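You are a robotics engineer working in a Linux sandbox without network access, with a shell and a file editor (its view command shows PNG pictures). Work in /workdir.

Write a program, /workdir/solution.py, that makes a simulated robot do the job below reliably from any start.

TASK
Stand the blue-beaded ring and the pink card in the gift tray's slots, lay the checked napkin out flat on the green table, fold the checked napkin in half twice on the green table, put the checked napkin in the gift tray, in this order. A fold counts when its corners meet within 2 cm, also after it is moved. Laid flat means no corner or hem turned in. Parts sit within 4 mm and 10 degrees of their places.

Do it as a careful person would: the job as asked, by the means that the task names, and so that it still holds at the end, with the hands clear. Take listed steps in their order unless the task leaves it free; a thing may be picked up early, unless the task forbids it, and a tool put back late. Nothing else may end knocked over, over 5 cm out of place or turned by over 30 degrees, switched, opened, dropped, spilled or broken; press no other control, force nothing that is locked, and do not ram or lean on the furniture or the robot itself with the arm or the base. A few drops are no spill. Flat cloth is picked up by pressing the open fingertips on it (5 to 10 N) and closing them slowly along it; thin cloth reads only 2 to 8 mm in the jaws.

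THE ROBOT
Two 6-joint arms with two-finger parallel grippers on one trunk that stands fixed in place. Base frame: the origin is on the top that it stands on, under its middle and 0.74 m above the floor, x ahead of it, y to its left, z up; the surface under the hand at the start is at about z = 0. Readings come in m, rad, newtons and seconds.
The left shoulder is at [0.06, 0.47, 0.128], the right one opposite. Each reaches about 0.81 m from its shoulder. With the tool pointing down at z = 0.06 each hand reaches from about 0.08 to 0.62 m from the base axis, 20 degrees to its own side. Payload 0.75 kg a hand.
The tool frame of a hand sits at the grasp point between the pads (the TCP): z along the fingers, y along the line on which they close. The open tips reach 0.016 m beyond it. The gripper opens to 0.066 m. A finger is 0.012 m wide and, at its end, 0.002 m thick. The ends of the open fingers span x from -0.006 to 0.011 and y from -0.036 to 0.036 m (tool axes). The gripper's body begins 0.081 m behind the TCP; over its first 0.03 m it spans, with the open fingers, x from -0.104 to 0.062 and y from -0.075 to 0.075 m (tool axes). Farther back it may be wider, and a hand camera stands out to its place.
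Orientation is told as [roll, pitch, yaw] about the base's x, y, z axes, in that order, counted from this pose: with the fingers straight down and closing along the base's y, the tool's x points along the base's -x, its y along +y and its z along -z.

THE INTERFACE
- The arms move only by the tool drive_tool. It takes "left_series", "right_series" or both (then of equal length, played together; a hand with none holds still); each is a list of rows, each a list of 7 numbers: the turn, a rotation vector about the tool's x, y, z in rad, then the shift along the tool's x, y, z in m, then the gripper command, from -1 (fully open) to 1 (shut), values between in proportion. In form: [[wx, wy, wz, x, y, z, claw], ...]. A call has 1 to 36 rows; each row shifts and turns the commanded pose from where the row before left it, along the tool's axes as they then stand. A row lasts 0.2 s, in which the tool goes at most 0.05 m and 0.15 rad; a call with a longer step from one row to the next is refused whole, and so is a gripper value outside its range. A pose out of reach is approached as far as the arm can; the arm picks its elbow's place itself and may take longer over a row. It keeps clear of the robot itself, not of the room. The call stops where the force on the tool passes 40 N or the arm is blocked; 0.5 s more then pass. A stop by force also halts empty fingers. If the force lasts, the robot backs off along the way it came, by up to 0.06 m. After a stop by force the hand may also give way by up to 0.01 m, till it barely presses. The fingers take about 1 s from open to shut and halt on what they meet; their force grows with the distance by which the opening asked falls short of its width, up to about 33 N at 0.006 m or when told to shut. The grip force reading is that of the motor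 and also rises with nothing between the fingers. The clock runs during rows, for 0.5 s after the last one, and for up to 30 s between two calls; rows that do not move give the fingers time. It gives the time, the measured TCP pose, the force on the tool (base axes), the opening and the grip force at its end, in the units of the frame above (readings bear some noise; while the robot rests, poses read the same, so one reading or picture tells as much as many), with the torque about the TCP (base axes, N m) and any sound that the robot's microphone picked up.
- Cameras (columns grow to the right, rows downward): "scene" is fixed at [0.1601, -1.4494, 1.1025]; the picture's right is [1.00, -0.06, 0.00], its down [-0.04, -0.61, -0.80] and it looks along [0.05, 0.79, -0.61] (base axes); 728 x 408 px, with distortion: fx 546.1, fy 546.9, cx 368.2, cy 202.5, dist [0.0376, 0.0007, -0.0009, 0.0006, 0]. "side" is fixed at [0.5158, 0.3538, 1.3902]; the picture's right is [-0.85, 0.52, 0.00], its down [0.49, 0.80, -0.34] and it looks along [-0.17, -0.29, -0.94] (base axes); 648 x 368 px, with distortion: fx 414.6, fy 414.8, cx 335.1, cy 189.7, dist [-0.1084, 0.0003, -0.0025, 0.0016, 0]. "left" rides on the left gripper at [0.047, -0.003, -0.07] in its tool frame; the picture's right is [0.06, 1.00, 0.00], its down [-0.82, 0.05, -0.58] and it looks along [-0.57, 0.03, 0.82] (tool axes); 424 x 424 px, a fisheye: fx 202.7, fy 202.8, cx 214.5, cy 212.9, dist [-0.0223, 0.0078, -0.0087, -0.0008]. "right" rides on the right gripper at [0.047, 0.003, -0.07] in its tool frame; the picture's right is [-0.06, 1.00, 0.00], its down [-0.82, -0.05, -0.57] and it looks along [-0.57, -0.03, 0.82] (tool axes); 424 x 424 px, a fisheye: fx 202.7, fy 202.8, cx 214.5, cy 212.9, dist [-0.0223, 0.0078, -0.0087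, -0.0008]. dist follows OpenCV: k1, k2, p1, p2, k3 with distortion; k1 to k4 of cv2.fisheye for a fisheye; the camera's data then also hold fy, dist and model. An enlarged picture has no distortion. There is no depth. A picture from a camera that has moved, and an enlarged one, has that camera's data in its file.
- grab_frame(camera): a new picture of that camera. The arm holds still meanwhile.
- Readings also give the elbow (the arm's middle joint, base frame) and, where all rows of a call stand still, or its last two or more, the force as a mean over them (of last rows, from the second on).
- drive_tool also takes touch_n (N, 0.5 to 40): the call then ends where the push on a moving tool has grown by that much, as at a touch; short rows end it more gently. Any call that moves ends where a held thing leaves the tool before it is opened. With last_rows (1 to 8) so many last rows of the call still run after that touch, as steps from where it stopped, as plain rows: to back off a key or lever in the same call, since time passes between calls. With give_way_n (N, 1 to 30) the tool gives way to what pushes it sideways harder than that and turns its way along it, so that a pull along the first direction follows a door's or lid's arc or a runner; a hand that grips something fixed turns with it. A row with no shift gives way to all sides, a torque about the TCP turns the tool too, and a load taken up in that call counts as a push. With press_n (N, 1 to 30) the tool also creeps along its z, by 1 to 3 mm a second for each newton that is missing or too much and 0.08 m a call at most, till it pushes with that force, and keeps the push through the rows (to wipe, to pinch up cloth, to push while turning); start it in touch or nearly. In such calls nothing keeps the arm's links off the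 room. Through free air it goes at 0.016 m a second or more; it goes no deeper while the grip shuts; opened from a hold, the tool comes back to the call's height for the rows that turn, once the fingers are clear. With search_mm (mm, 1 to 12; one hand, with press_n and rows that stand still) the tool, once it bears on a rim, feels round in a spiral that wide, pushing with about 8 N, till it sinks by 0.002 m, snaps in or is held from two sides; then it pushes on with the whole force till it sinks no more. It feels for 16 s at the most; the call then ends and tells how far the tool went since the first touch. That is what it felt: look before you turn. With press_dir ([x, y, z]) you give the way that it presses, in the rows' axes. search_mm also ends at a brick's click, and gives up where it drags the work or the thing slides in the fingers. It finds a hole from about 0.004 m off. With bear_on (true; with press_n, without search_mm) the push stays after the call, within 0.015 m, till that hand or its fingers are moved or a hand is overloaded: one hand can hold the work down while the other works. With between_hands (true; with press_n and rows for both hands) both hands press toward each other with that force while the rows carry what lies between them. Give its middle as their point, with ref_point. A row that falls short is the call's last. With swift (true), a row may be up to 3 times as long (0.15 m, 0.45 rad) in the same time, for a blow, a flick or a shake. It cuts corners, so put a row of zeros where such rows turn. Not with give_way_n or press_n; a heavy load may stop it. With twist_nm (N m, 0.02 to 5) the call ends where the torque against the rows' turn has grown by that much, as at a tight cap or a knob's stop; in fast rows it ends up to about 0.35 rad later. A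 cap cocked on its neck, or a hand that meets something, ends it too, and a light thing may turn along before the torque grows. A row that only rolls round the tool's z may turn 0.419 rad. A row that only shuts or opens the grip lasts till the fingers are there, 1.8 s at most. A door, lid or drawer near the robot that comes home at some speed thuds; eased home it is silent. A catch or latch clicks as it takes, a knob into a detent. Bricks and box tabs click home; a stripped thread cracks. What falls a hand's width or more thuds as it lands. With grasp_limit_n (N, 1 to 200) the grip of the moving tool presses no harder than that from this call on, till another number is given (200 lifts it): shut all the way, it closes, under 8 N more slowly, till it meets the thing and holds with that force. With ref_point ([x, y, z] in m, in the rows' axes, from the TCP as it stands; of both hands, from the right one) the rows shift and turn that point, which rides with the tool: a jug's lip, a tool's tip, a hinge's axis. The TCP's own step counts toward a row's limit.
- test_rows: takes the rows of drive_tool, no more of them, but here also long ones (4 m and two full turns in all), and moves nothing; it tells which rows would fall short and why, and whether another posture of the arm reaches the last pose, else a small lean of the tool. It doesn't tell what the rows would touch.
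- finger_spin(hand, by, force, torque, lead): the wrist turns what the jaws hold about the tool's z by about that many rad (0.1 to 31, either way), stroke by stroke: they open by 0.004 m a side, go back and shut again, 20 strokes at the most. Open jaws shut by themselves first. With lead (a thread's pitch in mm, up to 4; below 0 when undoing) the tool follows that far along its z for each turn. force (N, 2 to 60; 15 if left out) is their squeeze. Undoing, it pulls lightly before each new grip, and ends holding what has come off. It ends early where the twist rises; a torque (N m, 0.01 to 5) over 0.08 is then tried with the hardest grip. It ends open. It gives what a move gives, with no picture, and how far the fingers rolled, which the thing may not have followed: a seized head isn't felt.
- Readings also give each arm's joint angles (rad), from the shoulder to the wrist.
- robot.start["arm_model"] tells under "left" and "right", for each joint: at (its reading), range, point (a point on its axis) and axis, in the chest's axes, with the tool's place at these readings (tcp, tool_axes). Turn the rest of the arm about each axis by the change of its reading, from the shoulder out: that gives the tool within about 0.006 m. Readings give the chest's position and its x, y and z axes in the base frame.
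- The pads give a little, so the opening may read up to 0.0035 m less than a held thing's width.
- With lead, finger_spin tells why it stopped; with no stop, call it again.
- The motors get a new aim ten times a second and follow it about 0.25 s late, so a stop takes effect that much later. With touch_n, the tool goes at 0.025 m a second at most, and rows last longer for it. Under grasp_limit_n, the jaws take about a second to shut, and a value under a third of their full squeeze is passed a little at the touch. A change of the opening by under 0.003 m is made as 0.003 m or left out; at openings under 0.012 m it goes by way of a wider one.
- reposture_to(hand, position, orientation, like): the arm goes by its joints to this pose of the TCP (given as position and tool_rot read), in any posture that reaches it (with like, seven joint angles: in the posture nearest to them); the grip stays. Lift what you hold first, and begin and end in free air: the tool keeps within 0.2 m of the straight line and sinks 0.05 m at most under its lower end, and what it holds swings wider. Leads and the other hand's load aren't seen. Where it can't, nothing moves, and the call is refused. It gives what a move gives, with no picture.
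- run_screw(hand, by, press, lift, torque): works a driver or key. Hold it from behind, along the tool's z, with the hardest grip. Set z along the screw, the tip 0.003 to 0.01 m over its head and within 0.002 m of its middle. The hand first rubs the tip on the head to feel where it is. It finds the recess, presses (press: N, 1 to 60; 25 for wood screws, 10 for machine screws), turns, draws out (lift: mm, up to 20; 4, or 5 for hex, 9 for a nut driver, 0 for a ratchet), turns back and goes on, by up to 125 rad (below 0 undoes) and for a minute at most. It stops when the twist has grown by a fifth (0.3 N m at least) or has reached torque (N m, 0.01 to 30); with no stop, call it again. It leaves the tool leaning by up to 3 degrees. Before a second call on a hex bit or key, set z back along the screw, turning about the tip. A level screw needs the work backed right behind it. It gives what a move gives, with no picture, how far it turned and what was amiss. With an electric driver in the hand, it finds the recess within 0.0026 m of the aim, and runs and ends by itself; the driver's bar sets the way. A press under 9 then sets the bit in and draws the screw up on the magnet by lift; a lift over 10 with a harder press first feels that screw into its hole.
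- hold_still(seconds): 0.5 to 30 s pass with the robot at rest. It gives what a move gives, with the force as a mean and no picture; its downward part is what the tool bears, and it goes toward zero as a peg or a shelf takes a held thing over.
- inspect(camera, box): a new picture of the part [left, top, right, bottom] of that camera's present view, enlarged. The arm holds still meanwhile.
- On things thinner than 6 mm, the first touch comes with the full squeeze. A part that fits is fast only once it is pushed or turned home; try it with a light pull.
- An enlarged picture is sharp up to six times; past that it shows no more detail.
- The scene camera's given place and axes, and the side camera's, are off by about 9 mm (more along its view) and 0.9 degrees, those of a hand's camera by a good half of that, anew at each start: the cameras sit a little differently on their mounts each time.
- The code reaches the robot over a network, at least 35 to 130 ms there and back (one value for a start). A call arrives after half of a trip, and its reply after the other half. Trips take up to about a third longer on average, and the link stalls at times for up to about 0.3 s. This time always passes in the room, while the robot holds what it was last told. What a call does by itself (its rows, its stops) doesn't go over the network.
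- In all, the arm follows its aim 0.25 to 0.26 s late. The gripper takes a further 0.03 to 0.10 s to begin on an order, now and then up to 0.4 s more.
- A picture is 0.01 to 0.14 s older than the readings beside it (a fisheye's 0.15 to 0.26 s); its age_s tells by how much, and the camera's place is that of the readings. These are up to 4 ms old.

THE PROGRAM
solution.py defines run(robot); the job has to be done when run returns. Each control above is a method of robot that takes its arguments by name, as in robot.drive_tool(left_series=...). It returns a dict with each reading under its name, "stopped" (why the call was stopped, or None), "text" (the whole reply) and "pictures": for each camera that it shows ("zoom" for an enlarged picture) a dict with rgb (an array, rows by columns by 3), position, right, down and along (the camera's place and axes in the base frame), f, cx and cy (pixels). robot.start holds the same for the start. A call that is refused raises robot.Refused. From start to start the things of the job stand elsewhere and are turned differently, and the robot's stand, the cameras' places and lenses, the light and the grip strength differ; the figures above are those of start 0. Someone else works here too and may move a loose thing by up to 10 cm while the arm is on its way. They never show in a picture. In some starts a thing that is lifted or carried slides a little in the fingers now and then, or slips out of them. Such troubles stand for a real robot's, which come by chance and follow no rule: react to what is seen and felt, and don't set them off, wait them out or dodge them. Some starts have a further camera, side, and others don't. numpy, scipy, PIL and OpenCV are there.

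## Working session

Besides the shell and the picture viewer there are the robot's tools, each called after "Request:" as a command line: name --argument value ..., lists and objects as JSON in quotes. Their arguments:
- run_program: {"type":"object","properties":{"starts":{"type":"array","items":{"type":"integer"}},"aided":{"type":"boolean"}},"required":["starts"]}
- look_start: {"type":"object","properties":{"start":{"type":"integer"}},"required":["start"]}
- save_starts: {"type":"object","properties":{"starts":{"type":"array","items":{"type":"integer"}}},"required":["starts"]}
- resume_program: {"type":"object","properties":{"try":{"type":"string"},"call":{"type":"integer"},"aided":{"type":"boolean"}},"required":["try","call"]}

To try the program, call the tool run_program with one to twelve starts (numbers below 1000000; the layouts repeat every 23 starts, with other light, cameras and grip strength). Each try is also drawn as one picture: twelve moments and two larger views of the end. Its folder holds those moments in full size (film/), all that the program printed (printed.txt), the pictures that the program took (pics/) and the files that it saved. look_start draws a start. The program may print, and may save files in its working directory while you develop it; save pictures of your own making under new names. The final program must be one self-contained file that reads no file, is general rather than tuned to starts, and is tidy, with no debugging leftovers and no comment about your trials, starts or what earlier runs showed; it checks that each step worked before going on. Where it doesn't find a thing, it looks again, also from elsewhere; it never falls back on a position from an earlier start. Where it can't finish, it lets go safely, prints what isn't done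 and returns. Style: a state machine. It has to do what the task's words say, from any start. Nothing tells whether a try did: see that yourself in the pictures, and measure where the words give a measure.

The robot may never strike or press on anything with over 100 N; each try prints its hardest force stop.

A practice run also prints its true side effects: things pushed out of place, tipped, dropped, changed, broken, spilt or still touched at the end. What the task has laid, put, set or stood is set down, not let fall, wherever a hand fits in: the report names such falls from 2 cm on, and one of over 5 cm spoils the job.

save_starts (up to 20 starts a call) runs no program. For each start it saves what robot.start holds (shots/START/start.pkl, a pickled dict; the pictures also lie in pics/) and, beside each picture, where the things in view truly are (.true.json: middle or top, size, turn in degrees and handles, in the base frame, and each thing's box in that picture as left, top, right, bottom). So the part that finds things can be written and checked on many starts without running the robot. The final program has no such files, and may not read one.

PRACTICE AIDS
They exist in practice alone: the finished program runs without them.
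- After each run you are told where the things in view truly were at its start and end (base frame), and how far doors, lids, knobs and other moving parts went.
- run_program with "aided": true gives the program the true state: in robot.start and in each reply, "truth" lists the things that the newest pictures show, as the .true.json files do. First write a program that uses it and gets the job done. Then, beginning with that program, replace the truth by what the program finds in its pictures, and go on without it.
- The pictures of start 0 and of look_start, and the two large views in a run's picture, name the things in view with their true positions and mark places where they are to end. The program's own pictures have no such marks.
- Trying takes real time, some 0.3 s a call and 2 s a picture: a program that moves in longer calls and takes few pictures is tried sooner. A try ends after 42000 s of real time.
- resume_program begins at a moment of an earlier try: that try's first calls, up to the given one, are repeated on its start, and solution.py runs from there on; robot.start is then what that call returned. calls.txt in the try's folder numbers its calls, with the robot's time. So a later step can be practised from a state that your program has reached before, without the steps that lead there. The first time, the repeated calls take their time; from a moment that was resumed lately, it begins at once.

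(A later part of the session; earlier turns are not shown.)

```bash
cd /workdir; cat src/g_cloth.py | tail -n +361
```

```text
    def draw_taut(self, slack):
        """Part the hands by so much, or till the cloth holds them back; returns the span to keep."""
        for span in np.arange(self.span + 0.014, self.span + slack, 0.014):
            self.body.follow(self.abreast(self.up[-1:] * 2, span), step=0.004, free=False)
            if span - self.apart() > 0.008:
                return self.apart()
        return self.span + slack

    def run(self, slack=0.002):
        body = self.body
        body.follow(self.abreast(self.up, self.span), step=0.033, rest=1)
        taut = self.draw_taut(slack)
        LOG('taut', self.span, taut, self)
        for span in (taut, (taut + self.span) / 2, self.span):
            try:
                body.run(self.descent(span, {arm: arm.goal for arm in body.arms}), rest=1, free=False)
                LOG('laid')
                return
            except NoWay:
                continue
        raise NoWay("the hands can't lay the napkin down there")


def first_lay(options):
    """The cheapest of several lays, given by cost and arguments, that the arms can carry out; or None."""
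    for _, arguments in sorted(options, key=lambda option: option[0])[:20]:
        try:
            return Lay(*arguments)
        except NoWay:
            continue
    return None


def plan_spread(body, hem, middle):
    """A lay by a hem, with either hand at either of its ends; or None."""
    options, neat = [], hem.kind != "across" and norm(hem.grips[0].p - hem.grips[1].p) > 0.24
    grips = [grip._replace(p=grip.p - BITE / 2 * grip.outward) for grip in hem.grips]
    for ends in (grips, grips[::-1]):
        turn = wrap(np.pi / 2 - bearing(ends[0].p - ends[1].p))
        ahead = -np.sign(X @ rot(turn * Z) @ hem.inward) * X
        if abs(turn) < 2.1:
            pairs = compatible(body, {arm: pinch_choices(body, arm, grip, [0] if neat else (0, 0.25, -0.25))[:14]
                                      for arm, grip in zip(body.arms, ends)})
            way = (BENCH + 0.145 * ahead, 0.28 + 0.02 * ahead[0], 0.41 * ahead, HEM_LANDING if neat else None,
                   {arm: grip.outward for arm, grip in zip(body.arms, ends)})
            options += [(cost + 0.3 * abs(turn) - ahead[0], (body, choices, middle, turn, *way)) for cost, choices in pairs[:10]]
    return first_lay(options)


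def spread(body, lay, hem):
    """Lift the napkin by a hem, draw it taut and lay it out.

    After a neat lay, the fingers smooth the pinched places out as the jaws open."""
    pinch(body, lay.poses, BITE, lay.ways)
    lay.run(max(SIDE + 0.008 - hem.length, 0.004) if lay.landing else 1.1 * SIDE - lay.span)
    if not lay.landing:
        return release(body, body.arms)
    body.bear_down(body.arms, 4)
    work_jaws(body, {arm: rot(lay.turn * Z) @ way for arm, way in lay.ways.items()}, BITE)
    LOG('cloth', 'opened')
    body.move({arm: shifted(arm.aim, 0.02 * lay.ahead) for arm in body.arms}, step=0.008, free=False)
    withdraw(body, body.arms)


def fold_grips(corners, along, inset):
    """Grips at the middles of those two sides of the napkin that run about along a direction."""
    k = np.argmax(np.abs(unit(np.roll(corners, -1, 0) - corners)[:2] @ along))
    a, b, c, d = np.roll(corners, -k, 0)
    first, second = (a + b) / 2, (c + d) / 2
    inward = unit(second - first)
    return [Grip(first + inset * inward, bearing(b - a)), Grip(second - inset * inward, bearing(c - d))]


def lay_fold(body, lay, stroke):
    """Lift the pinched napkin so that it hangs in halves, and lay it down so.

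    The rear fingers stay put as the jaws open, and then stroke the fold over."""
    lay.run()
    body.settle({arm: shifted(arm.aim, 0.003 * Z) for arm in body.arms}, 0.0015, 1)
    work_jaws(body, dict.fromkeys(body.arms, -X), 0.03)
    LOG('cloth', 'opened')
    body.move({arm: shifted(arm.aim, -stroke * X) for arm in body.arms}, step=0.008, free=False)
    LOG('stroked')
    withdraw(body, body.arms)


def fold_first(body, corners):
    """Fold the flat napkin by the middles of two sides; its open edge comes to face away from the robot."""
    options, grips = [], fold_grips(corners + 0.0035 * X, X, 0.013)
    for ends in (grips, grips[::-1]):
        turn = wrap(np.pi / 2 - bearing(ends[0].p - ends[1].p), np.pi)
        pairs = compatible(body, {arm: pinch_choices(body, arm, grip, [0])[:14] for arm, grip in zip(body.arms, ends)})
        options += [(cost + 5 * x, (body, choices, corners.mean(0), turn, x * X, 0.146, -0.27 * X, FOLD_LANDING))
                    for cost, choices in pairs[:3] for x in (0.24, 0.27)]
    lay = first_lay(options)
    if lay is None:
        raise NoWay("the napkin can't be folded where it lies")
    pinch(body, lay.poses, DEEP_BITE)
    lay_fold(body, lay, 0.03)


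def rolled(way, roll, skew, sense):
    """Tool axes whose jaws close in the upright plane of a way; the fingers lean along it by roll, to its left by skew."""
    return rot(-roll * np.cross(Z, way)) @ rot(skew * way) @ attitude(bearing(way) + sense * np.pi / 2)


def edge_of(corners, facing):
    """The ends of the napkin's side that about faces a way, the left one first as seen from outside."""
    return [corners[np.argmax(corners @ (facing + side * np.cross(facing, Z)))] for side in (1, -1)]


def clasps(body, corners, way, skews, layers):
    """Ways to clasp the folded napkin by the middle of the edge where a way enters it, easiest first.

    The spine lies to the left of the way."""
    (left, right), (spine, loose) = body.arms, edge_of(corners, -way)
    across = unit(loose - spine)
    way = np.cross(Z, across)

    def point(along, inset, z):
        return at_height(spine + along * way + inset * across, z)

    def scooping(R, along, z):
        """The right hand's pose that has its lower fingertip at a place."""
        return Pose(point(along, 0.1, z) + OPEN / 2 * R[:, 1] * np.sign(R[2, 1]), R)

    turns = [rot(-0.035 * layers * way) @ attitude(bearing(way) + turn, lean, bearing(way))
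             for turn in (0, np.pi) for lean in (0, 0.2, -0.2, -0.4)]
    pins = body.ranked(left, [Pose(point(0.025, 0.035, TOUCH + 0.0005 * layers), R) for R in turns])
    for _, pin, q in pins[:2]:
        raised = [Pose(at_height(pin.p + 0.02 * way + 0.02 * across, 0.05), rot(-skew * way) @ pin.R) for skew in (0.15, 0.3, 0.5)]
        ways = list(itertools.product(skews, (1, -1)))
        entries = [scooping(rolled(way, SCOOP, *lean), 0.02, 0.007) for lean in ways]
        with left.supposing(0.0), right.supposing(OPEN):
            pairs = compatible(body, {left: body.ranked(left, raised), right: body.ranked(right, entries)})
        for _, choices in pairs[:12]:
            R = choices[right].pose.R
            entry = [scooping(R, -0.012, 0.047), scooping(R, -0.012, 0.007), choices[right].pose]
            try:
                body.plan({left: [shifted(pin, -FOLD_BITE / 2 * across), pin, choices[left].pose]}, {left: q}, skip=["arms"])
                body.plan({right: entry}, {right: choices[right].q}, skip=["arms"])
                yield Clasp(pin, choices[left].pose, -across, entry, choices[right].q)
            except NoWay:
                continue


def clasp(body, plan):
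    """Take an edge with all its layers as they lie: the left hand raises it, and the right one gets a finger under it."""
    left, right = body.arms
    LOG('page', [np.round(p.R[:, 2], 1).tolist() + [round(float(p.R[0, 0]), 1)] for p in [plan.pin, plan.raised, plan.entry[2]]])
    nip(body, {left: plan.pin}, FOLD_BITE, {left: plan.outward})
    LOG('cloth', 'nipped')
    left.push = np.zeros(3)
    body.move({left: plan.raised}, step=0.008, free=False)
    LOG('lifted', [left])
    LOG('cloth', 'pinched')
    if not holds_cloth(left):
        raise Trouble("a pinch came up empty")
    body.travel({right: right.solve(plan.entry[0], plan.q)}, widths={right: OPEN})
    body.move({right: plan.entry[1]}, step=0.015, rest=1)
    body.move({right: plan.entry[2]}, step=0.008, rest=1, free=False)
    body.grip({right: 0.0}, pace=0.009)
    LOG('cloth', 'clasped')
    body.grip({left: 0.03}, pace=0.01)
    body.move({left: backed(left.aim, 0.06)}, step=0.02, skip=["arms"])
    body.travel({left: left.parked})
    LOG('cloth', 'alone')
    if not holds_cloth(right):
        raise Trouble("the clasp missed the edge")


def jaw_toward(arm, way):
    """The way along a hand's jaws that is nearer to this one."""
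    return arm.aim.R[:, 1] * np.sign(arm.aim.R[:, 1] @ way)


def lane(room):
    """Middles and bearings of the halved napkin on its way between mast and tray, till it hangs over the table's edge."""
    rim, inward, stops = room.boxes["near rim"], heading(room.table[0]), []
    for angle, share in ((0.5, 0.0), (0.36, 0.5), (0.22, 1.0)):
        way, left = heading(angle), heading(angle + np.pi / 2)
        tray = (rectangle(rim.centre, rim.yaw, rim.size, 0.0) @ left).max()
        aside = max((tray - MAST_FOOT[0]) / 2, -MAST_FOOT[0] - SIDE / 4 - 0.03) * left
        clasp = aside - SIDE / 2 * way + (CLASP_PLACE - SIDE / 4) * left
        over = -(room.table[3] + OVERHANG + 0.006 + clasp @ inward) / (way @ inward)
        stops.append((aside + (0.29 + share * (over - 0.29)) * way, angle))
    return stops


def half_at_edge(top, middle, way):
    """Corners of the halved napkin that was slid to a place at the table's edge; None if it doesn't lie neatly there."""
    left = np.cross(Z, way)
    loose, hem, spine = (top.side(*(middle + np.reshape(ends, (2, 2)) @ [way, left])) for ends in (
        (-0.11, -0.085, 0.14, -0.085), (0.17, -0.055, 0.17, 0.055), (0.06, 0.085, 0.14, 0.085)))
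    if not (loose and hem and spine):
        return None
    way, left = loose[1], np.cross(Z, loose[1])
    far = crossing((loose[0] + CLASP_PLACE * left, way), hem)
    return rectangle(far - SIDE / 2 * way + (SIDE / 4 - CLASP_PLACE) * left, bearing(way), (SIDE, SIDE / 2), 0.0)


def overhang(room, corners):
    """The place where the hem of such a half is clasped, and how far it is beyond the table's edge."""
    hem = corners[0] + CLASP_PLACE * unit(corners[3] - corners[0])
    return hem, -room.on_table(hem)


def plan_turn(body, corners):
    """Joint angles to begin with, and the right hand's poses that get a finger under the hem and turn it onto the far hem."""
    right, way, (hem, over) = body.right, unit(corners[1] - corners[0]), overhang(body.room, corners)
    ways = list(itertools.product((0.1, 0.3), (1, -1)))

    def scooping(R, along, z):
        return Pose(at_height(hem + along * way, z) + OPEN / 2 * R[:, 1] * np.sign(R[2, 1]), R)

    for (skew, sense), twist in itertools.product(ways, (0.1, 0.3, 0.5)):
        R = rolled(way, 1.3, skew, sense)
        entry = [scooping(R, *place) for place in ((-0.03, 0.08), (-0.03, -0.025), (over - 0.003, -0.022),
                                                   (over - 0.003, 0.009), (CLASP_DEPTH, 0.009))]
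        arc = [Pose(at_height(hem + along * way, z), rolled(way, roll, skew + share * (twist - skew), sense))
               for share, (along, z, roll) in zip(np.linspace(0.2, 1, len(PAGE_WAY)), PAGE_WAY)]
        q = right.solve(entry[0])
        try:
            if q is not None:
                with right.supposing(OPEN):
                    body.plan({right: entry[1:]}, {right: q}, skip=["arms"])
                with right.supposing(0.02):
                    body.plan({right: entry[-1:] + arc + [backed(arc[-1], 0.06)]}, {right: q}, skip=["arms"])
                LOG('page', skew, sense, twist, round(over, 4))
                return q, entry[1:], arc
        except NoWay:
            continue
    raise NoWay("the napkin can't be folded where it lies")


def fold_second(body, corners):
    """Clasp the hem of the halved napkin where it hangs over the table's edge, and turn it onto the far hem."""
    right = body.right
    q, entry, arc = plan_turn(body, corners)
    body.travel(body.alone(right, q), widths={right: OPEN})
    body.move({right: entry[0]}, step=0.025, rest=1)
    body.move({right: entry[1]}, step=0.008, rest=1, free=False)
    body.follow({right: entry[2:]}, step=0.008, rest=1, free=False)
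    work_jaws(body, {right: jaw_toward(right, Z)}, 0.0)
    body.follow({right: arc[:1]}, step=0.015, free=False)
    LOG('cloth', 'clasped')
    if not holds_cloth(right):
        raise Trouble("the clasp missed the hem")
    body.follow({right: arc[1:]}, step=0.015, rest=1, free=False)
    LOG('cloth', 'turned')
    work_jaws(body, {right: jaw_toward(right, Z)}, 0.02)
    body.move({right: backed(right.aim, 0.06)}, step=0.012)


def folds_of(quad):
    """How often the napkin is folded in half, to judge by its outline; None if that fits no neat fold."""
    pairs = sorted((quad.sides[::2], quad.sides[1::2]), key=lambda pair: -pair.sum())
    for folds, (ranges, strays, cuts) in enumerate(OUTLINES):
        if quad.strays < strays and quad.cuts.max() < cuts and all(
                low < pair.min() and pair.max() < high for pair, (low, high) in zip(pairs, ranges)):
            return folds
    return None


def flap_is_home(top, corners, closed, tolerance):
    """Whether the top layer of the quartered napkin lies smooth, with its corner on the open corner of the outline."""
    k = np.argmin(corners @ closed)
    ways = unit(corners[k] - corners[[k - 1, k - 3]])
    tip, even = top.tip(corners[k] - 0.003 * ways.sum(0), ways), top.evenness()
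    inner = top.depth[top.mask] > 0.006
    at_tip = norm(top.cloth - tip + 0.02 * ways.sum(0)) < 0.015
    LOG('flap', (tip - corners[k]) @ ways.T, np.mean(even[inner] < 0.2), even[at_tip].mean())
    return norm(tip - corners[k]) < tolerance and np.mean(even[inner] < 0.2) < 0.12 and even[at_tip].mean() > 0.15


def lies_in(top, quad, bed):
    """Whether the quartered napkin lies square within the tray's bed, on which its white hems don't show."""
    inside = box_distance(bed._replace(top=1.0), top.outline).max() < 0.004 and top.hidden < 0.12
    return inside and quad.strays < 0.008 and quad.cuts.max() < 0.018 and 0.15 < quad.sides.min() and quad.sides.max() < 0.182


def stow(body, corners, facing, bed):
    """Clasp the folded napkin by its last fold, which faces the tray, and draw it over the rim onto the bed."""
    right, forward = body.right, heading(bed.yaw - np.pi / 2)
    turn = rot(wrap(bearing(forward) - bearing(facing)) * Z)
    for plan in clasps(body, corners, -facing, (0.0, -0.15, -0.3, 0.15), 4):
        start = plan.entry[-1]
        aside = ((start.p - corners.mean(0)) @ np.cross(Z, facing) - 0.014) * np.cross(Z, forward)
        path = [shifted(start, 0.02 * facing + 0.02 * Z)] + [
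            Pose(at_height(bed.centre + aside + along * forward, z), rot(raised * np.cross(Z, -forward)) @ turn @ start.R)
            for along, z, raised in ((-0.12, 0.06, 0.1), (-0.03, 0.055, 0.3), (0.05, 0.035, 0.45), (0.062, 0.026, 0.45))]
        try:
            with right.supposing(0.02):
                body.plan({right: path}, {right: plan.q}, skip=["arms", "bed"])
        except NoWay:
            continue
        clasp(body, plan)
        body.follow({right: path}, step=0.02, rest=1, free=False, skip=["bed"])
        LOG('cloth', 'drawn')
        work_jaws(body, {right: jaw_toward(right, forward)}, 0.02)
        LOG('cloth', 'opened')
        body.move({right: backed(right.aim, 0.07)}, step=0.012, skip=["bed"])
        return
    raise NoWay("the folded napkin can't be brought to the tray from there")
```

```bash
cd /workdir; cat src/e_body.py; cat src/b_arm.py
```

```text
from d_calib import *

# ---------------------------------------------------------------------------- motion

ROW_SHIFT, ROW_TURN, ROWS = 0.038, 0.125, 36    # longest row that is planned, and rows in a call
CEILING = 0.075                                 # hands that travel keep above this
ARM_BASE = np.array([0.1, 0.08])                # radius and height of the room that an arm's base takes
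MAST_FOOT = np.array([0.052, 0.1])              # and the foot of the robot's mast
NEAR_MISS = re.compile(r"\(row (\d+):[^)]*short by 0\.0(0[0-3]\d*)? m and 0\.0([0-6]\d*)? rad")     # a row that is passed over

Box = namedtuple("Box", "centre yaw size top")
Choice = namedtuple("Choice", "cost pose q")


def box_distance(box, points):
    local = (points - at_height(box.centre, 0)) @ rot(box.yaw * Z)
    return outside(np.abs(local) - [box.size[0] / 2, box.size[1] / 2, box.top])


class Room:
    """What the arms have to keep clear of. Walls may rise from the table's far and left edges."""

    def __init__(self, shoulders):
        self.shoulders = shoulders
        self.table = np.array([0.0, 0.72, 0.57, 0.07, 0.6])
        self.frames, self.homes = {}, {}    # of the loose things: where they are, and where they were first grasped
        self.boxes = {"mast": Box(-0.02 * X, 0.0, (0.09, 0.045), 1.0)}

    def distance(self, points, skip=()):
        """How far points are from the walls and the things on the table."""
        gaps = [self.table[1 + k] - 0.005 - points @ heading(self.table[0] + k * np.pi / 2) for k in (0, 1)]
        gaps += [drum_distance(shoulder, ARM_BASE, points) for shoulder in self.shoulders]
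        gaps += [drum_distance(0.0, MAST_FOOT, points)]
        return np.min(gaps + [box_distance(box, points) for name, box in self.boxes.items() if name not in skip], axis=0)

    def on_table(self, points):
        """How far points are inside the table's edges."""
        return np.min([self.table[1 + k] - points @ heading(self.table[0] + k * np.pi / 2) for k in range(4)], axis=0)

    def gaps(self, balls, skip=()):
        """Least gap of an arm's balls to the room, and to the table, which its fingers may touch."""
        centres, radii = balls
        above = outside(np.stack([-self.on_table(centres), centres[:, 2]], -1))
        return (self.distance(centres, skip) - radii).min(), (above - radii)[:Arm.SOLID].min()

    def clearance(self, balls, skip=()):
        return min(self.gaps(balls, skip))


def gap_between(balls, others):
    return (norm(balls[0][:, None] - others[0]) - balls[1][:, None] - others[1]).min()


class Body:
    """Moves both arms by poses that the hands truly are to have, and takes pictures."""

    def __init__(self, robot):
        self.robot = robot
        self.left, self.right = self.arms = [Arm(robot.start, name) for name in ("left", "right")]
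        self.room = Room([arm.shoulder for arm in self.arms])
        self.greens = {}

    def other(self, arm):
        return self.right if arm is self.left else self.left

    def note(self, reply):
        for arm in self.arms:
            arm.read(reply)
        return reply

    def synchronise(self, arm):
        """Make the arm's commanded pose known, by sending it to where it is."""
        p, R = arm.reading
        turn = Rotation.from_matrix(R @ DOWN).as_euler("xyz")
        arm.take_reading_as_command()
        self.note(self.robot.reposture_to(hand=arm.name, position=(p - R @ TIP).tolist(),
                                          orientation=turn.tolist(), like=np.insert(arm.q, 2, 0.0).tolist()))

    def gaps(self, postures, skip=()):
        """Gap between the arms at these joint angles, and of each to the room, the table and the ceiling."""
        balls = {arm: arm.balls(postures.get(arm, arm.goal)) for arm in self.arms}
        return np.array([[1.0 if "arms" in skip else gap_between(*balls.values()) - 0.01, *self.room.gaps(balls[arm], skip),
                          (balls[arm][0][:, 2] - balls[arm][1]).min() - CEILING] for arm in postures])

    def clearance(self, postures, skip=()):
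        return self.gaps(postures, skip)[:, :3].min()

    def ranked(self, arm, poses, costs=None, skip=()):
        """Those poses that the arm has reach and room for, with their cost and joint angles, easiest first."""
        choices = []
        for pose, cost in zip(poses, np.zeros(len(poses)) if costs is None else costs):
            q = arm.solve(pose)
            room = -1 if q is None else self.room.clearance(arm.balls(q), skip=skip)
            if room > 0.003:
                cost += (np.exp(-room / 0.015) + np.exp(-arm.margin(q) / 0.15) + 0.5 * (1 + pose.R[2, 2])
                         + 0.05 * norm(q - arm.goal) + 0.03 * q[5] ** 2)
                choices.append(Choice(cost, pose, q))
        return sorted(choices, key=lambda choice: choice.cost)

    def play(self, tracks, free=True, **options):
        """Run tracks, each a list of joint angles and openings; a short one waits at its end."""
        series, marks, length = {arm: [] for arm in tracks}, [], max(len(track) for track in tracks.values())
        for i in range(length):
            steps = {arm: (arm.command, *arm.order(*track[min(i, len(track) - 1)])) for arm, track in tracks.items()}
            parts = max(rows_between(old, new, 0.047, 0.145) for old, new, _ in steps.values())
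            marks += [i] * parts
            for arm, (old, new, claw) in steps.items():
                poses = [blend(old, new, k / parts) for k in range(parts + 1)]
                series[arm] += [drive_row(a, b, claw) for a, b in zip(poses, poses[1:])]
        for first in range(0, len(marks), ROWS):
            reply = self.note(self.robot.drive_tool(
                **{arm.name + "_series": rows[first:first + ROWS] for arm, rows in series.items()}, **options))
            if reply["stopped"] or "approached as far as" in reply["text"]:
                for arm in tracks:
                    arm.berth += 0.005 * ("the robot's body" in reply["text"])
                    self.synchronise(arm)
                near_miss = not reply["stopped"] and NEAR_MISS.search(reply["text"])
                if near_miss:
                    done = marks[first + int(near_miss[1]) - 1] + 1
                    rest = {arm: track[done:] or track[-1:] for arm, track in tracks.items()}
                    return self.play(rest, free, **options) if done < length else None
                for arm in tracks:
                    arm.push = np.zeros(3)
                why = reply["stopped"] or "a row fell short"
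                raise Lost(why) if "left the tool" in why else Stopped(why)
        for arm in tracks if free else ():
            arm.learn()

    def plan(self, paths, starts, step=ROW_SHIFT, skip=()):
        """Joint angles, row by row, that take the hands in straight lines through equally long lists of poses."""
        corners = {arm: [arm.pose_at(starts[arm])] + list(path) for arm, path in paths.items()}
        least = min(0.0, self.clearance(starts, skip=skip) - 0.002)
        rows = [starts]
        for k in range(min(map(len, paths.values()))):
            count = max(rows_between(*corner[k:k + 2], step, ROW_TURN) for corner in corners.values())
            for t in np.arange(1, count + 1) / count:
                poses = {arm: blend(*corner[k:k + 2], t) for arm, corner in corners.items()}
                rows.append({arm: arm.solve(pose, rows[-1][arm]) for arm, pose in poses.items()})
                if any(q is None for q in rows[-1].values()) or self.clearance(rows[-1], skip=skip) < least:
                    raise NoWay(f"no way through {[pose.p.round(2).tolist() for pose in poses.values()]}")
        return {arm: [row[arm] for row in rows[1:]] for arm in paths}

    def run(self, plans, widths=None, rest=0, **options):
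        self.play({arm: [(q, (widths or {}).get(arm, arm.width)) for q in plan + plan[-1:] * rest]
                   for arm, plan in plans.items()}, **options)

    def follow(self, paths, step=ROW_SHIFT, skip=(), **options):
        self.run(self.plan(paths, {arm: arm.goal for arm in paths}, step, skip), **options)

    def move(self, poses, **options):
        self.follow({arm: [pose] for arm, pose in poses.items()}, **options)

    def swing(self, stops):
        """Joint angles, row by row, that pass through these postures with each joint at an even pace."""
        rows = []
        for a, b in zip(stops, stops[1:]):
            ways = [[arm.pose_at(q) for q in np.linspace(a[arm], b[arm], 7)] for arm in a]
            pace = max(max(norm(v.p - u.p) / ROW_SHIFT, norm(rotvec(v.R @ u.R.T)) / ROW_TURN)
                       for way in ways for u, v in zip(way, way[1:]))
            count = max(1, int(np.ceil(6 * pace)))
            rows += [{arm: a[arm] + (b[arm] - a[arm]) * (i + 1) / count for arm in a} for i in range(count)]
        return rows

    def detours(self, starts, ends):
        """Lists of postures to pass through, the simplest first."""
        def raised(postures, by, apart):
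            found = {arm: arm.solve(arm.upright(pose.p + by * Z + apart * arm.side * Y, yaw_of(pose.R)), q)
                     for arm, q in postures.items() for pose in [arm.pose_at(q)]}
            return {arm: postures[arm] if q is None else q for arm, q in found.items()}

        yield []
        lifts = [(raised(starts, *way), raised(ends, *way)) for way in ((0.06, 0), (0.06, 0.1), (0.15, 0))]
        for first, last in lifts:
            yield from ([first], [last], [first, last])
            for arm in starts if len(starts) > 1 else ():
                yield [first, {**first, arm: last[arm]}, last]
        aside = {arm: np.r_[arm.parked[:5], (starts[arm][5] + ends[arm][5]) / 2] for arm in starts}
        for (first, _), (_, last) in itertools.product(lifts[1:], repeat=2):
            for arm in starts:
                yield [first, {**first, arm: aside[arm]}, {**last, arm: aside[arm]}, last]
            yield [first, aside, last]
        rng = np.random.default_rng(0)
        for _ in range(60):
            via = {arm: (first[arm] + last[arm]) / 2 + rng.normal(0, 0.35, 6) * [1, 1, 1, 0.5, 1, 1] for arm in starts}
            if all(arm.margin(q) > 0 for arm, q in via.items()):
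                yield from ([via], [first, via, last])

    def travel(self, postures, widths=None, rest=1, skip=()):
        """Take the arms to these joint angles by a way that is well clear of everything."""
        starts = {arm: arm.goal for arm in postures}
        at_start, at_end = (self.gaps(stop, skip) - 0.003 for stop in (starts, postures))
        for vias in self.detours(starts, postures):
            rows = self.swing([starts, *vias, postures])
            if all((self.gaps(row, skip) > np.minimum(at_start + 0.003 * i, at_end + 0.003 * (len(rows) - 1 - i))
                    .clip(None, [0.012, 0.015, 0.02, 0.02])).all() for i, row in enumerate(rows)):
                return self.run({arm: [row[arm] for row in rows] for arm in postures}, widths, rest)
        raise NoWay("no free way for the arms")

    def alone(self, arm, q):
        """Postures for this arm at q, with the other one out of the way."""
        return {arm: q, self.other(arm): self.other(arm).parked}

    def settle(self, poses, tolerance=0.001, tries=3, skip=()):
        """Move in free air, and correct till the fingertips are within a tolerance."""
        for _ in range(tries):
            poses = {arm: pose for arm, pose in poses.items() if norm(arm.pose.p - pose.p) > tolerance}
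            if poses:
                self.move(poses, rest=1, skip=skip)

    def bear_down(self, arms, force):
        """From just above, lower the fingertips till they sink no more, and press with this force."""
        for arm in arms:
            arm.push = -force * Z
        for _ in range(10):
            heights = {arm: arm.pose.p[2] for arm in arms}
            self.play({arm: [(arm.goal, arm.width)] * 2 for arm in arms}, free=False)
            arms = [arm for arm in arms if heights[arm] - arm.pose.p[2] > 0.0008]
            if not arms:
                return
            for arm in arms:
                sunk = shifted(arm.chain(arm.goal)[0], (arm.pose.p[2] - heights[arm]) * Z)
                arm.goal = arm.invert(sunk, arm.goal)[0]
        raise Trouble("the fingertips found nothing to bear on")

    def grip(self, widths, pace=None, **options):
        """Set the openings; with a pace, by about so much in each row."""
        count = 1 if pace is None else max(1, int(max(abs(w - arm.width) for arm, w in widths.items()) / pace))
        self.play({arm: [(arm.goal + 0.0003 * ((count - 1 - i) % 2), arm.width + (w - arm.width) * (i + 1) / count)
                         for i in range(count)] for arm, w in widths.items()}, free=False, **options)

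    def look(self, arm):
        data = self.robot.grab_frame(camera=arm.name)["pictures"][arm.name]
        return Picture(arm, data, self.greens.get(arm))

    def zoom(self, arm, point, radius):
        """An enlarged picture of a ball around a point."""
        view = View(self.robot.start["pictures"][arm.name], arm.camera_at(arm.q))
        half = view.focal[0] * min(np.arctan2(radius, norm(point - view.p)), 0.64)
        box = np.clip(view.project(point) + [[-half], [half]], 0, 2 * view.centre.min())
        data = self.robot.inspect(camera=arm.name, box=[int(v) for v in box.ravel()])["pictures"]["zoom"]
        return Picture(arm, data, self.greens.get(arm))


# Tips' x, y (toward the arm's own side) and z, the tool's yaw (inward) and lean, and the lean's bearing.
SURVEY = {"left": [(0.38, 0.33, 0.24, 0.3, 0.0, 0.3), (0.33, 0.34, 0.18, -0.9, 0.0, 0.0),
                   (0.36, 0.25, 0.16, 0.9, -0.3, 0.9), (0.30, 0.22, 0.20, 2.3, -0.1, 0.9),
                   (0.24, 0.12, 0.17, 2.6, 0.2, 2.0), (0.33, 0.00, 0.20, 1.5, 0.35, 1.2),
                   (0.42, -0.08, 0.15, 1.3, 0.75, 1.0), (0.27, -0.12, 0.16, 1.0, 0.7, 1.2)],
          "right": [(0.36, 0.16, 0.22, 0.9, 0.3, 0.9), (0.27, 0.14, 0.17, 2.4, 0.0, 0.9),
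                    (0.26, 0.36, 0.24, 0.0, -0.2, 0.5), (0.38, 0.30, 0.14, -0.7, 0.0, 0.0),
                    (0.31, 0.32, 0.17, 0.9, -0.35, 0.6), (0.45, 0.36, 0.19, 0.1, -0.1, 0.3),
                    (0.33, 0.42, 0.20, -1.4, 0.2, -0.8), (0.42, 0.42, 0.13, 2.0, 0.3, 1.5)]}


def survey(body, higher):
    """Pictures of the table from a round of postures, raised by so much."""
    pictures = []
    for stop in zip(*(SURVEY[arm.name] for arm in body.arms)):
        postures = {}
        for arm, (x, y, z, yaw, lean, toward) in zip(body.arms, stop):
            postures[arm] = arm.solve(Pose(np.array([x, arm.side * y, z + higher]),
                                           attitude(-arm.side * yaw, lean, -arm.side * toward)))
        body.travel(postures, widths=dict.fromkeys(body.arms, OPEN))
        pictures += [body.look(arm) for arm in body.arms]
    return pictures
from a_head import *

# ---------------------------------------------------------------------------- arms


class Arm:
    """One arm: its kinematics, the errors of its readings, and what it was last told."""

    JOINTS = [0, 1, 3, 4, 5, 6]
    # Spread of the errors: joint zeros, place and tilt of the base, place and turn of the camera.
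    SPREAD = np.array([0.03] * 6 + [0.003] * 3 + [0.003] * 2 + [0.006] * 3 + [0.007] * 3)
    STIFFNESS = np.array([200.0, 400.0, 190.0, 50.0, 50.0, 20.0])       # of the joints, N m per rad
    # Balls that enclose the gripper's body and camera: x, y, z from the fingertips, and radius.
    HAND = np.array([[0.045, 0.0, -0.09, 0.025], [-0.09, 0.0, -0.112, 0.022], [-0.045, 0.0, -0.125, 0.035],
                     [0.0, 0.055, -0.12, 0.03], [0.0, -0.055, -0.12, 0.03], [0.0, 0.0, -0.14, 0.045]])
    FINGER = np.array([[-0.005, 0.016, -0.068, 0.026], [-0.003, 0.011, -0.04, 0.018], [-0.001, 0.005, -0.015, 0.011]])
    SOLID = 16                                                          # so many balls come before the fingers'
    NO_BALLS = np.zeros((0, 4))
    # The robot keeps these balls of the hand out of a drum of this radius and height round the arm's base.
    ENVELOPE = np.array([[x, side * y, z, radius] for side in (1, -1) for x, y, z, radius in (
        (-0.006, 0.034, -0.054, 0.023), (-0.067, 0.028, -0.117, 0.022), (0.029, 0.038, -0.102, 0.024))])
    DRUM = np.array([0.117, 0.083])

    def __init__(self, start, name):
        self.name = name
        self.side = 1 if name == "left" else -1
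        model = start["arm_model"][name]
        chest, axes = np.array(start["chest position"]), np.array(start["chest axes"])
        self.zero = np.array(model["at"])[self.JOINTS]
        self.limits = np.array(model["range"])[self.JOINTS]
        self.points = np.array(model["point"])[self.JOINTS] @ axes + chest
        self.axes = unit(np.array(model["axis"])[self.JOINTS] @ axes)
        R = nearest_rotation((np.array(model["tool_axes"]) @ axes).T)
        self.tool = Pose(np.array(model["tcp"]) @ axes + chest + R @ TIP, R)
        self.shoulder = self.points[1]
        self.errors = np.zeros(len(self.SPREAD))
        self.read(start)
        self.mount = compose(inverse(self.reading), camera_pose(start["pictures"][name]))
        self.bias, self.push = np.zeros(6), np.zeros(3)
        self.berth = 0.008                  # that the hand gives the drum
        self.cargo = None                   # the rigid thing in the hand
        self.width = OPEN if self.gap > OPEN - 0.003 else self.gap
        self.take_reading_as_command()

    @contextmanager
    def supposing(self, width):
        """Lets a plan try out other openings and cargo."""
        kept, self.width = (self.width, self.cargo), width
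        try:
            yield
        finally:
            self.width, self.cargo = kept

    def read(self, reply):
        R = Rotation.from_euler("xyz", reply[self.name + "_tool_rot"]).as_matrix() @ DOWN
        self.reading = Pose(reply[self.name + "_position"] + R @ TIP, R)
        self.q = self.joints_of(self.reading, np.array(reply[self.name + "_joint angles"])[self.JOINTS])
        self.gap = reply[self.name + "_grip_width"]
        self.force = np.array(reply.get(self.name + "_mean force", reply[self.name + "_force"]))

    def take_reading_as_command(self):
        self.command, self.goal, self.way = self.reading, self.q, np.zeros(6)

    def chain(self, q):
        """Tool pose, and a point and the direction of each joint's axis, at these joint angles."""
        R, t = np.eye(3), np.zeros(3)
        points, axes = np.empty((6, 3)), np.empty((6, 3))
        for j in range(6):
            points[j], axes[j] = R @ self.points[j] + t, R @ self.axes[j]
            R = R @ rot(self.axes[j] * (q[j] - self.zero[j]))
            t = points[j] - R @ self.points[j]
        return Pose(R @ self.tool.p + t, R @ self.tool.R), points, axes

    def invert(self, pose, seed):
        """Joint angles next to the seed that come nearest to a pose, and by how much they miss it."""
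        q = np.array(seed, float)
        for _ in range(25):
            (p, R), points, axes = self.chain(q)
            miss = np.r_[pose.p - p, 0.2 * rotvec(pose.R @ R.T)]
            if norm(miss) < 1e-6:
                break
            J = np.r_[np.cross(axes, p - points).T, 0.2 * axes.T]
            step = np.linalg.solve(J.T @ J + 1e-6 * np.eye(6), J.T @ miss)
            q += step * min(1.0, 0.5 / np.abs(step).max())
        return q, norm(miss)

    def joints_of(self, reading, seed):
        q, miss = self.invert(reading, seed)
        return q if miss < 1e-4 and np.abs(q - seed).max() < 0.005 else np.array(seed)

    def pose_at(self, q, errors=None):
        """Where the tool truly is when the joints read q."""
        e = self.errors if errors is None else errors
        p, R = self.chain(q + e[:6])[0]
        tilt = rot([e[9], e[10], 0.0])
        return Pose(self.shoulder + tilt @ (p - self.shoulder) + e[6:9], tilt @ R)

    def mount_with(self, errors):
        return Pose(self.mount.p + errors[11:14], rot(errors[14:17]) @ self.mount.R)

    def camera_at(self, q, errors=None):
        e = self.errors if errors is None else errors
        return compose(self.pose_at(q, e), self.mount_with(e))

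    @property
    def parked(self):
        """Joint angles at which the arm is out of the other one's way."""
        return self.solve(self.upright(np.array([0.34, 0.44 * self.side, 0.24]), -0.5 * self.side))

    @property
    def load(self):
        """Balls round the cargo."""
        return self.cargo.balls if self.cargo else self.NO_BALLS

    @property
    def pose(self):
        return self.pose_at(self.q)

    @property
    def aim(self):
        return self.pose_at(self.goal)

    def balls(self, q):
        """Centres and radii of balls that enclose the arm, its fingers and its load."""
        (p, R), points, axes = self.chain(q + self.errors[:6])
        shoulder, elbow, wrist = points[[1, 2, 4]]
        knee = elbow + 0.06 * np.sign(self.axes[1] @ np.cross(self.tool.p - self.shoulder, Z)) * unit(
            np.cross(axes[1], elbow - shoulder))
        finger = self.FINGER + [0, self.width / 2, 0, 0]
        hand = np.r_[self.HAND, finger, finger * [1, -1, 1, 1], self.load]
        centres = np.r_[np.linspace(shoulder, knee, 5)[1:], np.linspace(elbow, wrist, 6), p + hand[:, :3] @ R.T]
        return centres, np.r_[[0.045] * 10, hand[:, 3]]

    def posture_for(self, pose):
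        """A first guess of the joint angles: elbow up, forearm unrolled, wrist bent down."""
        out = pose.p - 0.216 * pose.R[:, 2] - self.shoulder
        sense = self.axes[0, 2]
        q = np.array([sense * bearing(out), 0.0, 1.5, 0.0, 1.5, 0.0])
        R = self.chain(q)[0].R
        swing = np.cross(R[:, 2], pose.R[:, 2])
        R = rot(unit(swing) * np.arctan2(norm(swing), R[:, 2] @ pose.R[:, 2])) @ R
        q[5] = np.sign(self.axes[5] @ self.tool.R[:, 2]) * rotvec(R.T @ pose.R)[2]
        return q

    def solve(self, pose, seed=None):
        """The joint readings at which the tool truly has this pose, or None if it can't."""
        e = self.errors
        untilt = rot([-e[9], -e[10], 0.0])
        ideal = Pose(self.shoulder + untilt @ (pose.p - self.shoulder - e[6:9]), untilt @ pose.R)
        q, miss = self.invert(ideal, self.posture_for(ideal) if seed is None else seed + e[:6])
        q -= e[:6]
        if seed is None:
            q[5] = wrap(q[5])
        return q if miss < 1e-4 and self.margin(q) > 0 else None

    def upright(self, tip, yaw, least=0.0):
        """The pose at a point that leans outward no more than the arm needs to reach it."""
        upper, fore, hand = norm(np.diff([self.shoulder, self.points[2], self.points[4], self.tool.p], axis=0))
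        out, leans = tip - self.shoulder, np.arange(least, 1.75, 0.02)
        far, high = norm(out[:2]) - hand * np.sin(leans), out[2] + hand * np.cos(leans)
        span = np.hypot(far, high)
        dip = np.arccos(np.clip((span ** 2 + fore ** 2 - upper ** 2) / (2 * span * fore), -1, 1))
        bend = np.pi / 2 - leans + np.arctan2(high, far) - dip
        strain = np.maximum(span - upper - fore + 0.036, 0) * 30 + np.maximum(bend - self.limits[4, 1] + 0.2, 0)
        return Pose(np.asarray(tip, float), attitude(yaw, leans[np.argmin(strain + 0.3 * leans)], bearing(out)))

    def margin(self, q):
        """How far a posture is from the joints' ends, a straight elbow, a straight wrist and the arm's base."""
        ends = min((q - self.limits[:, 0]).min(), (self.limits[:, 1] - q).min()) - 0.05
        p, R = self.chain(q)[0]
        base = drum_distance(self.shoulder, self.DRUM, p + self.ENVELOPE[:, :3] @ R.T) - self.ENVELOPE[:, 3]
        return min(ends, q[2] - 0.4, q[4] - 0.2, 20 * (base.min() - self.berth))

    def lead(self, q):
        """By how much the joints' command has to lead them against sag and friction, and to push."""
        (p, _), points, axes = self.chain(q)
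        reach = norm((points[4] - self.shoulder)[:2])
        sag = np.array([0.0, -0.05 * reach, -0.0045, 0.0, -0.0015, 0.0])
        friction = np.array([0.0033, 0.009 + 0.018 * reach, 0.006, 0.0025, 0.003, 0.005])
        return self.bias + sag + self.way * friction + np.cross(axes, p - points) @ self.push / self.STIFFNESS

    def learn(self):
        """At rest in free air: take up a part of what the joints that moved fell short of their goal."""
        short = 0.6 * np.clip(self.goal - self.q, -0.02, 0.02) * (np.abs(self.way) == 1)
        self.bias, self.goal = self.bias + short, self.goal - short

    def order(self, q, width):
        """The pose to command next, so that the joints go to q, and the gripper's value for this width."""
        self.way = np.clip(self.way + (q - self.goal) / 0.001, -1, 1)
        self.goal, self.width = q, width
        self.command = self.chain(q + self.lead(q))[0]
        return self.command, np.clip(1 - 2 * width / OPEN, -1, 1)


def drive_row(old, new, claw):
    shift, turn = compose(inverse(old), new)
    return [float(v) for v in np.r_[rotvec(turn), shift + TIP - turn @ TIP, claw]]


def rows_between(a, b, step, turn):
    """How many rows it takes from one pose to another."""
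    return int(max(1, np.ceil(norm(b.p - a.p) / step), np.ceil(norm(rotvec(b.R @ a.R.T)) / turn)))


def camera_pose(data):
    axes = np.array([data["right"], data["down"], data["along"]], float)
    return Pose(np.array(data["position"], float), nearest_rotation(axes.T))
```

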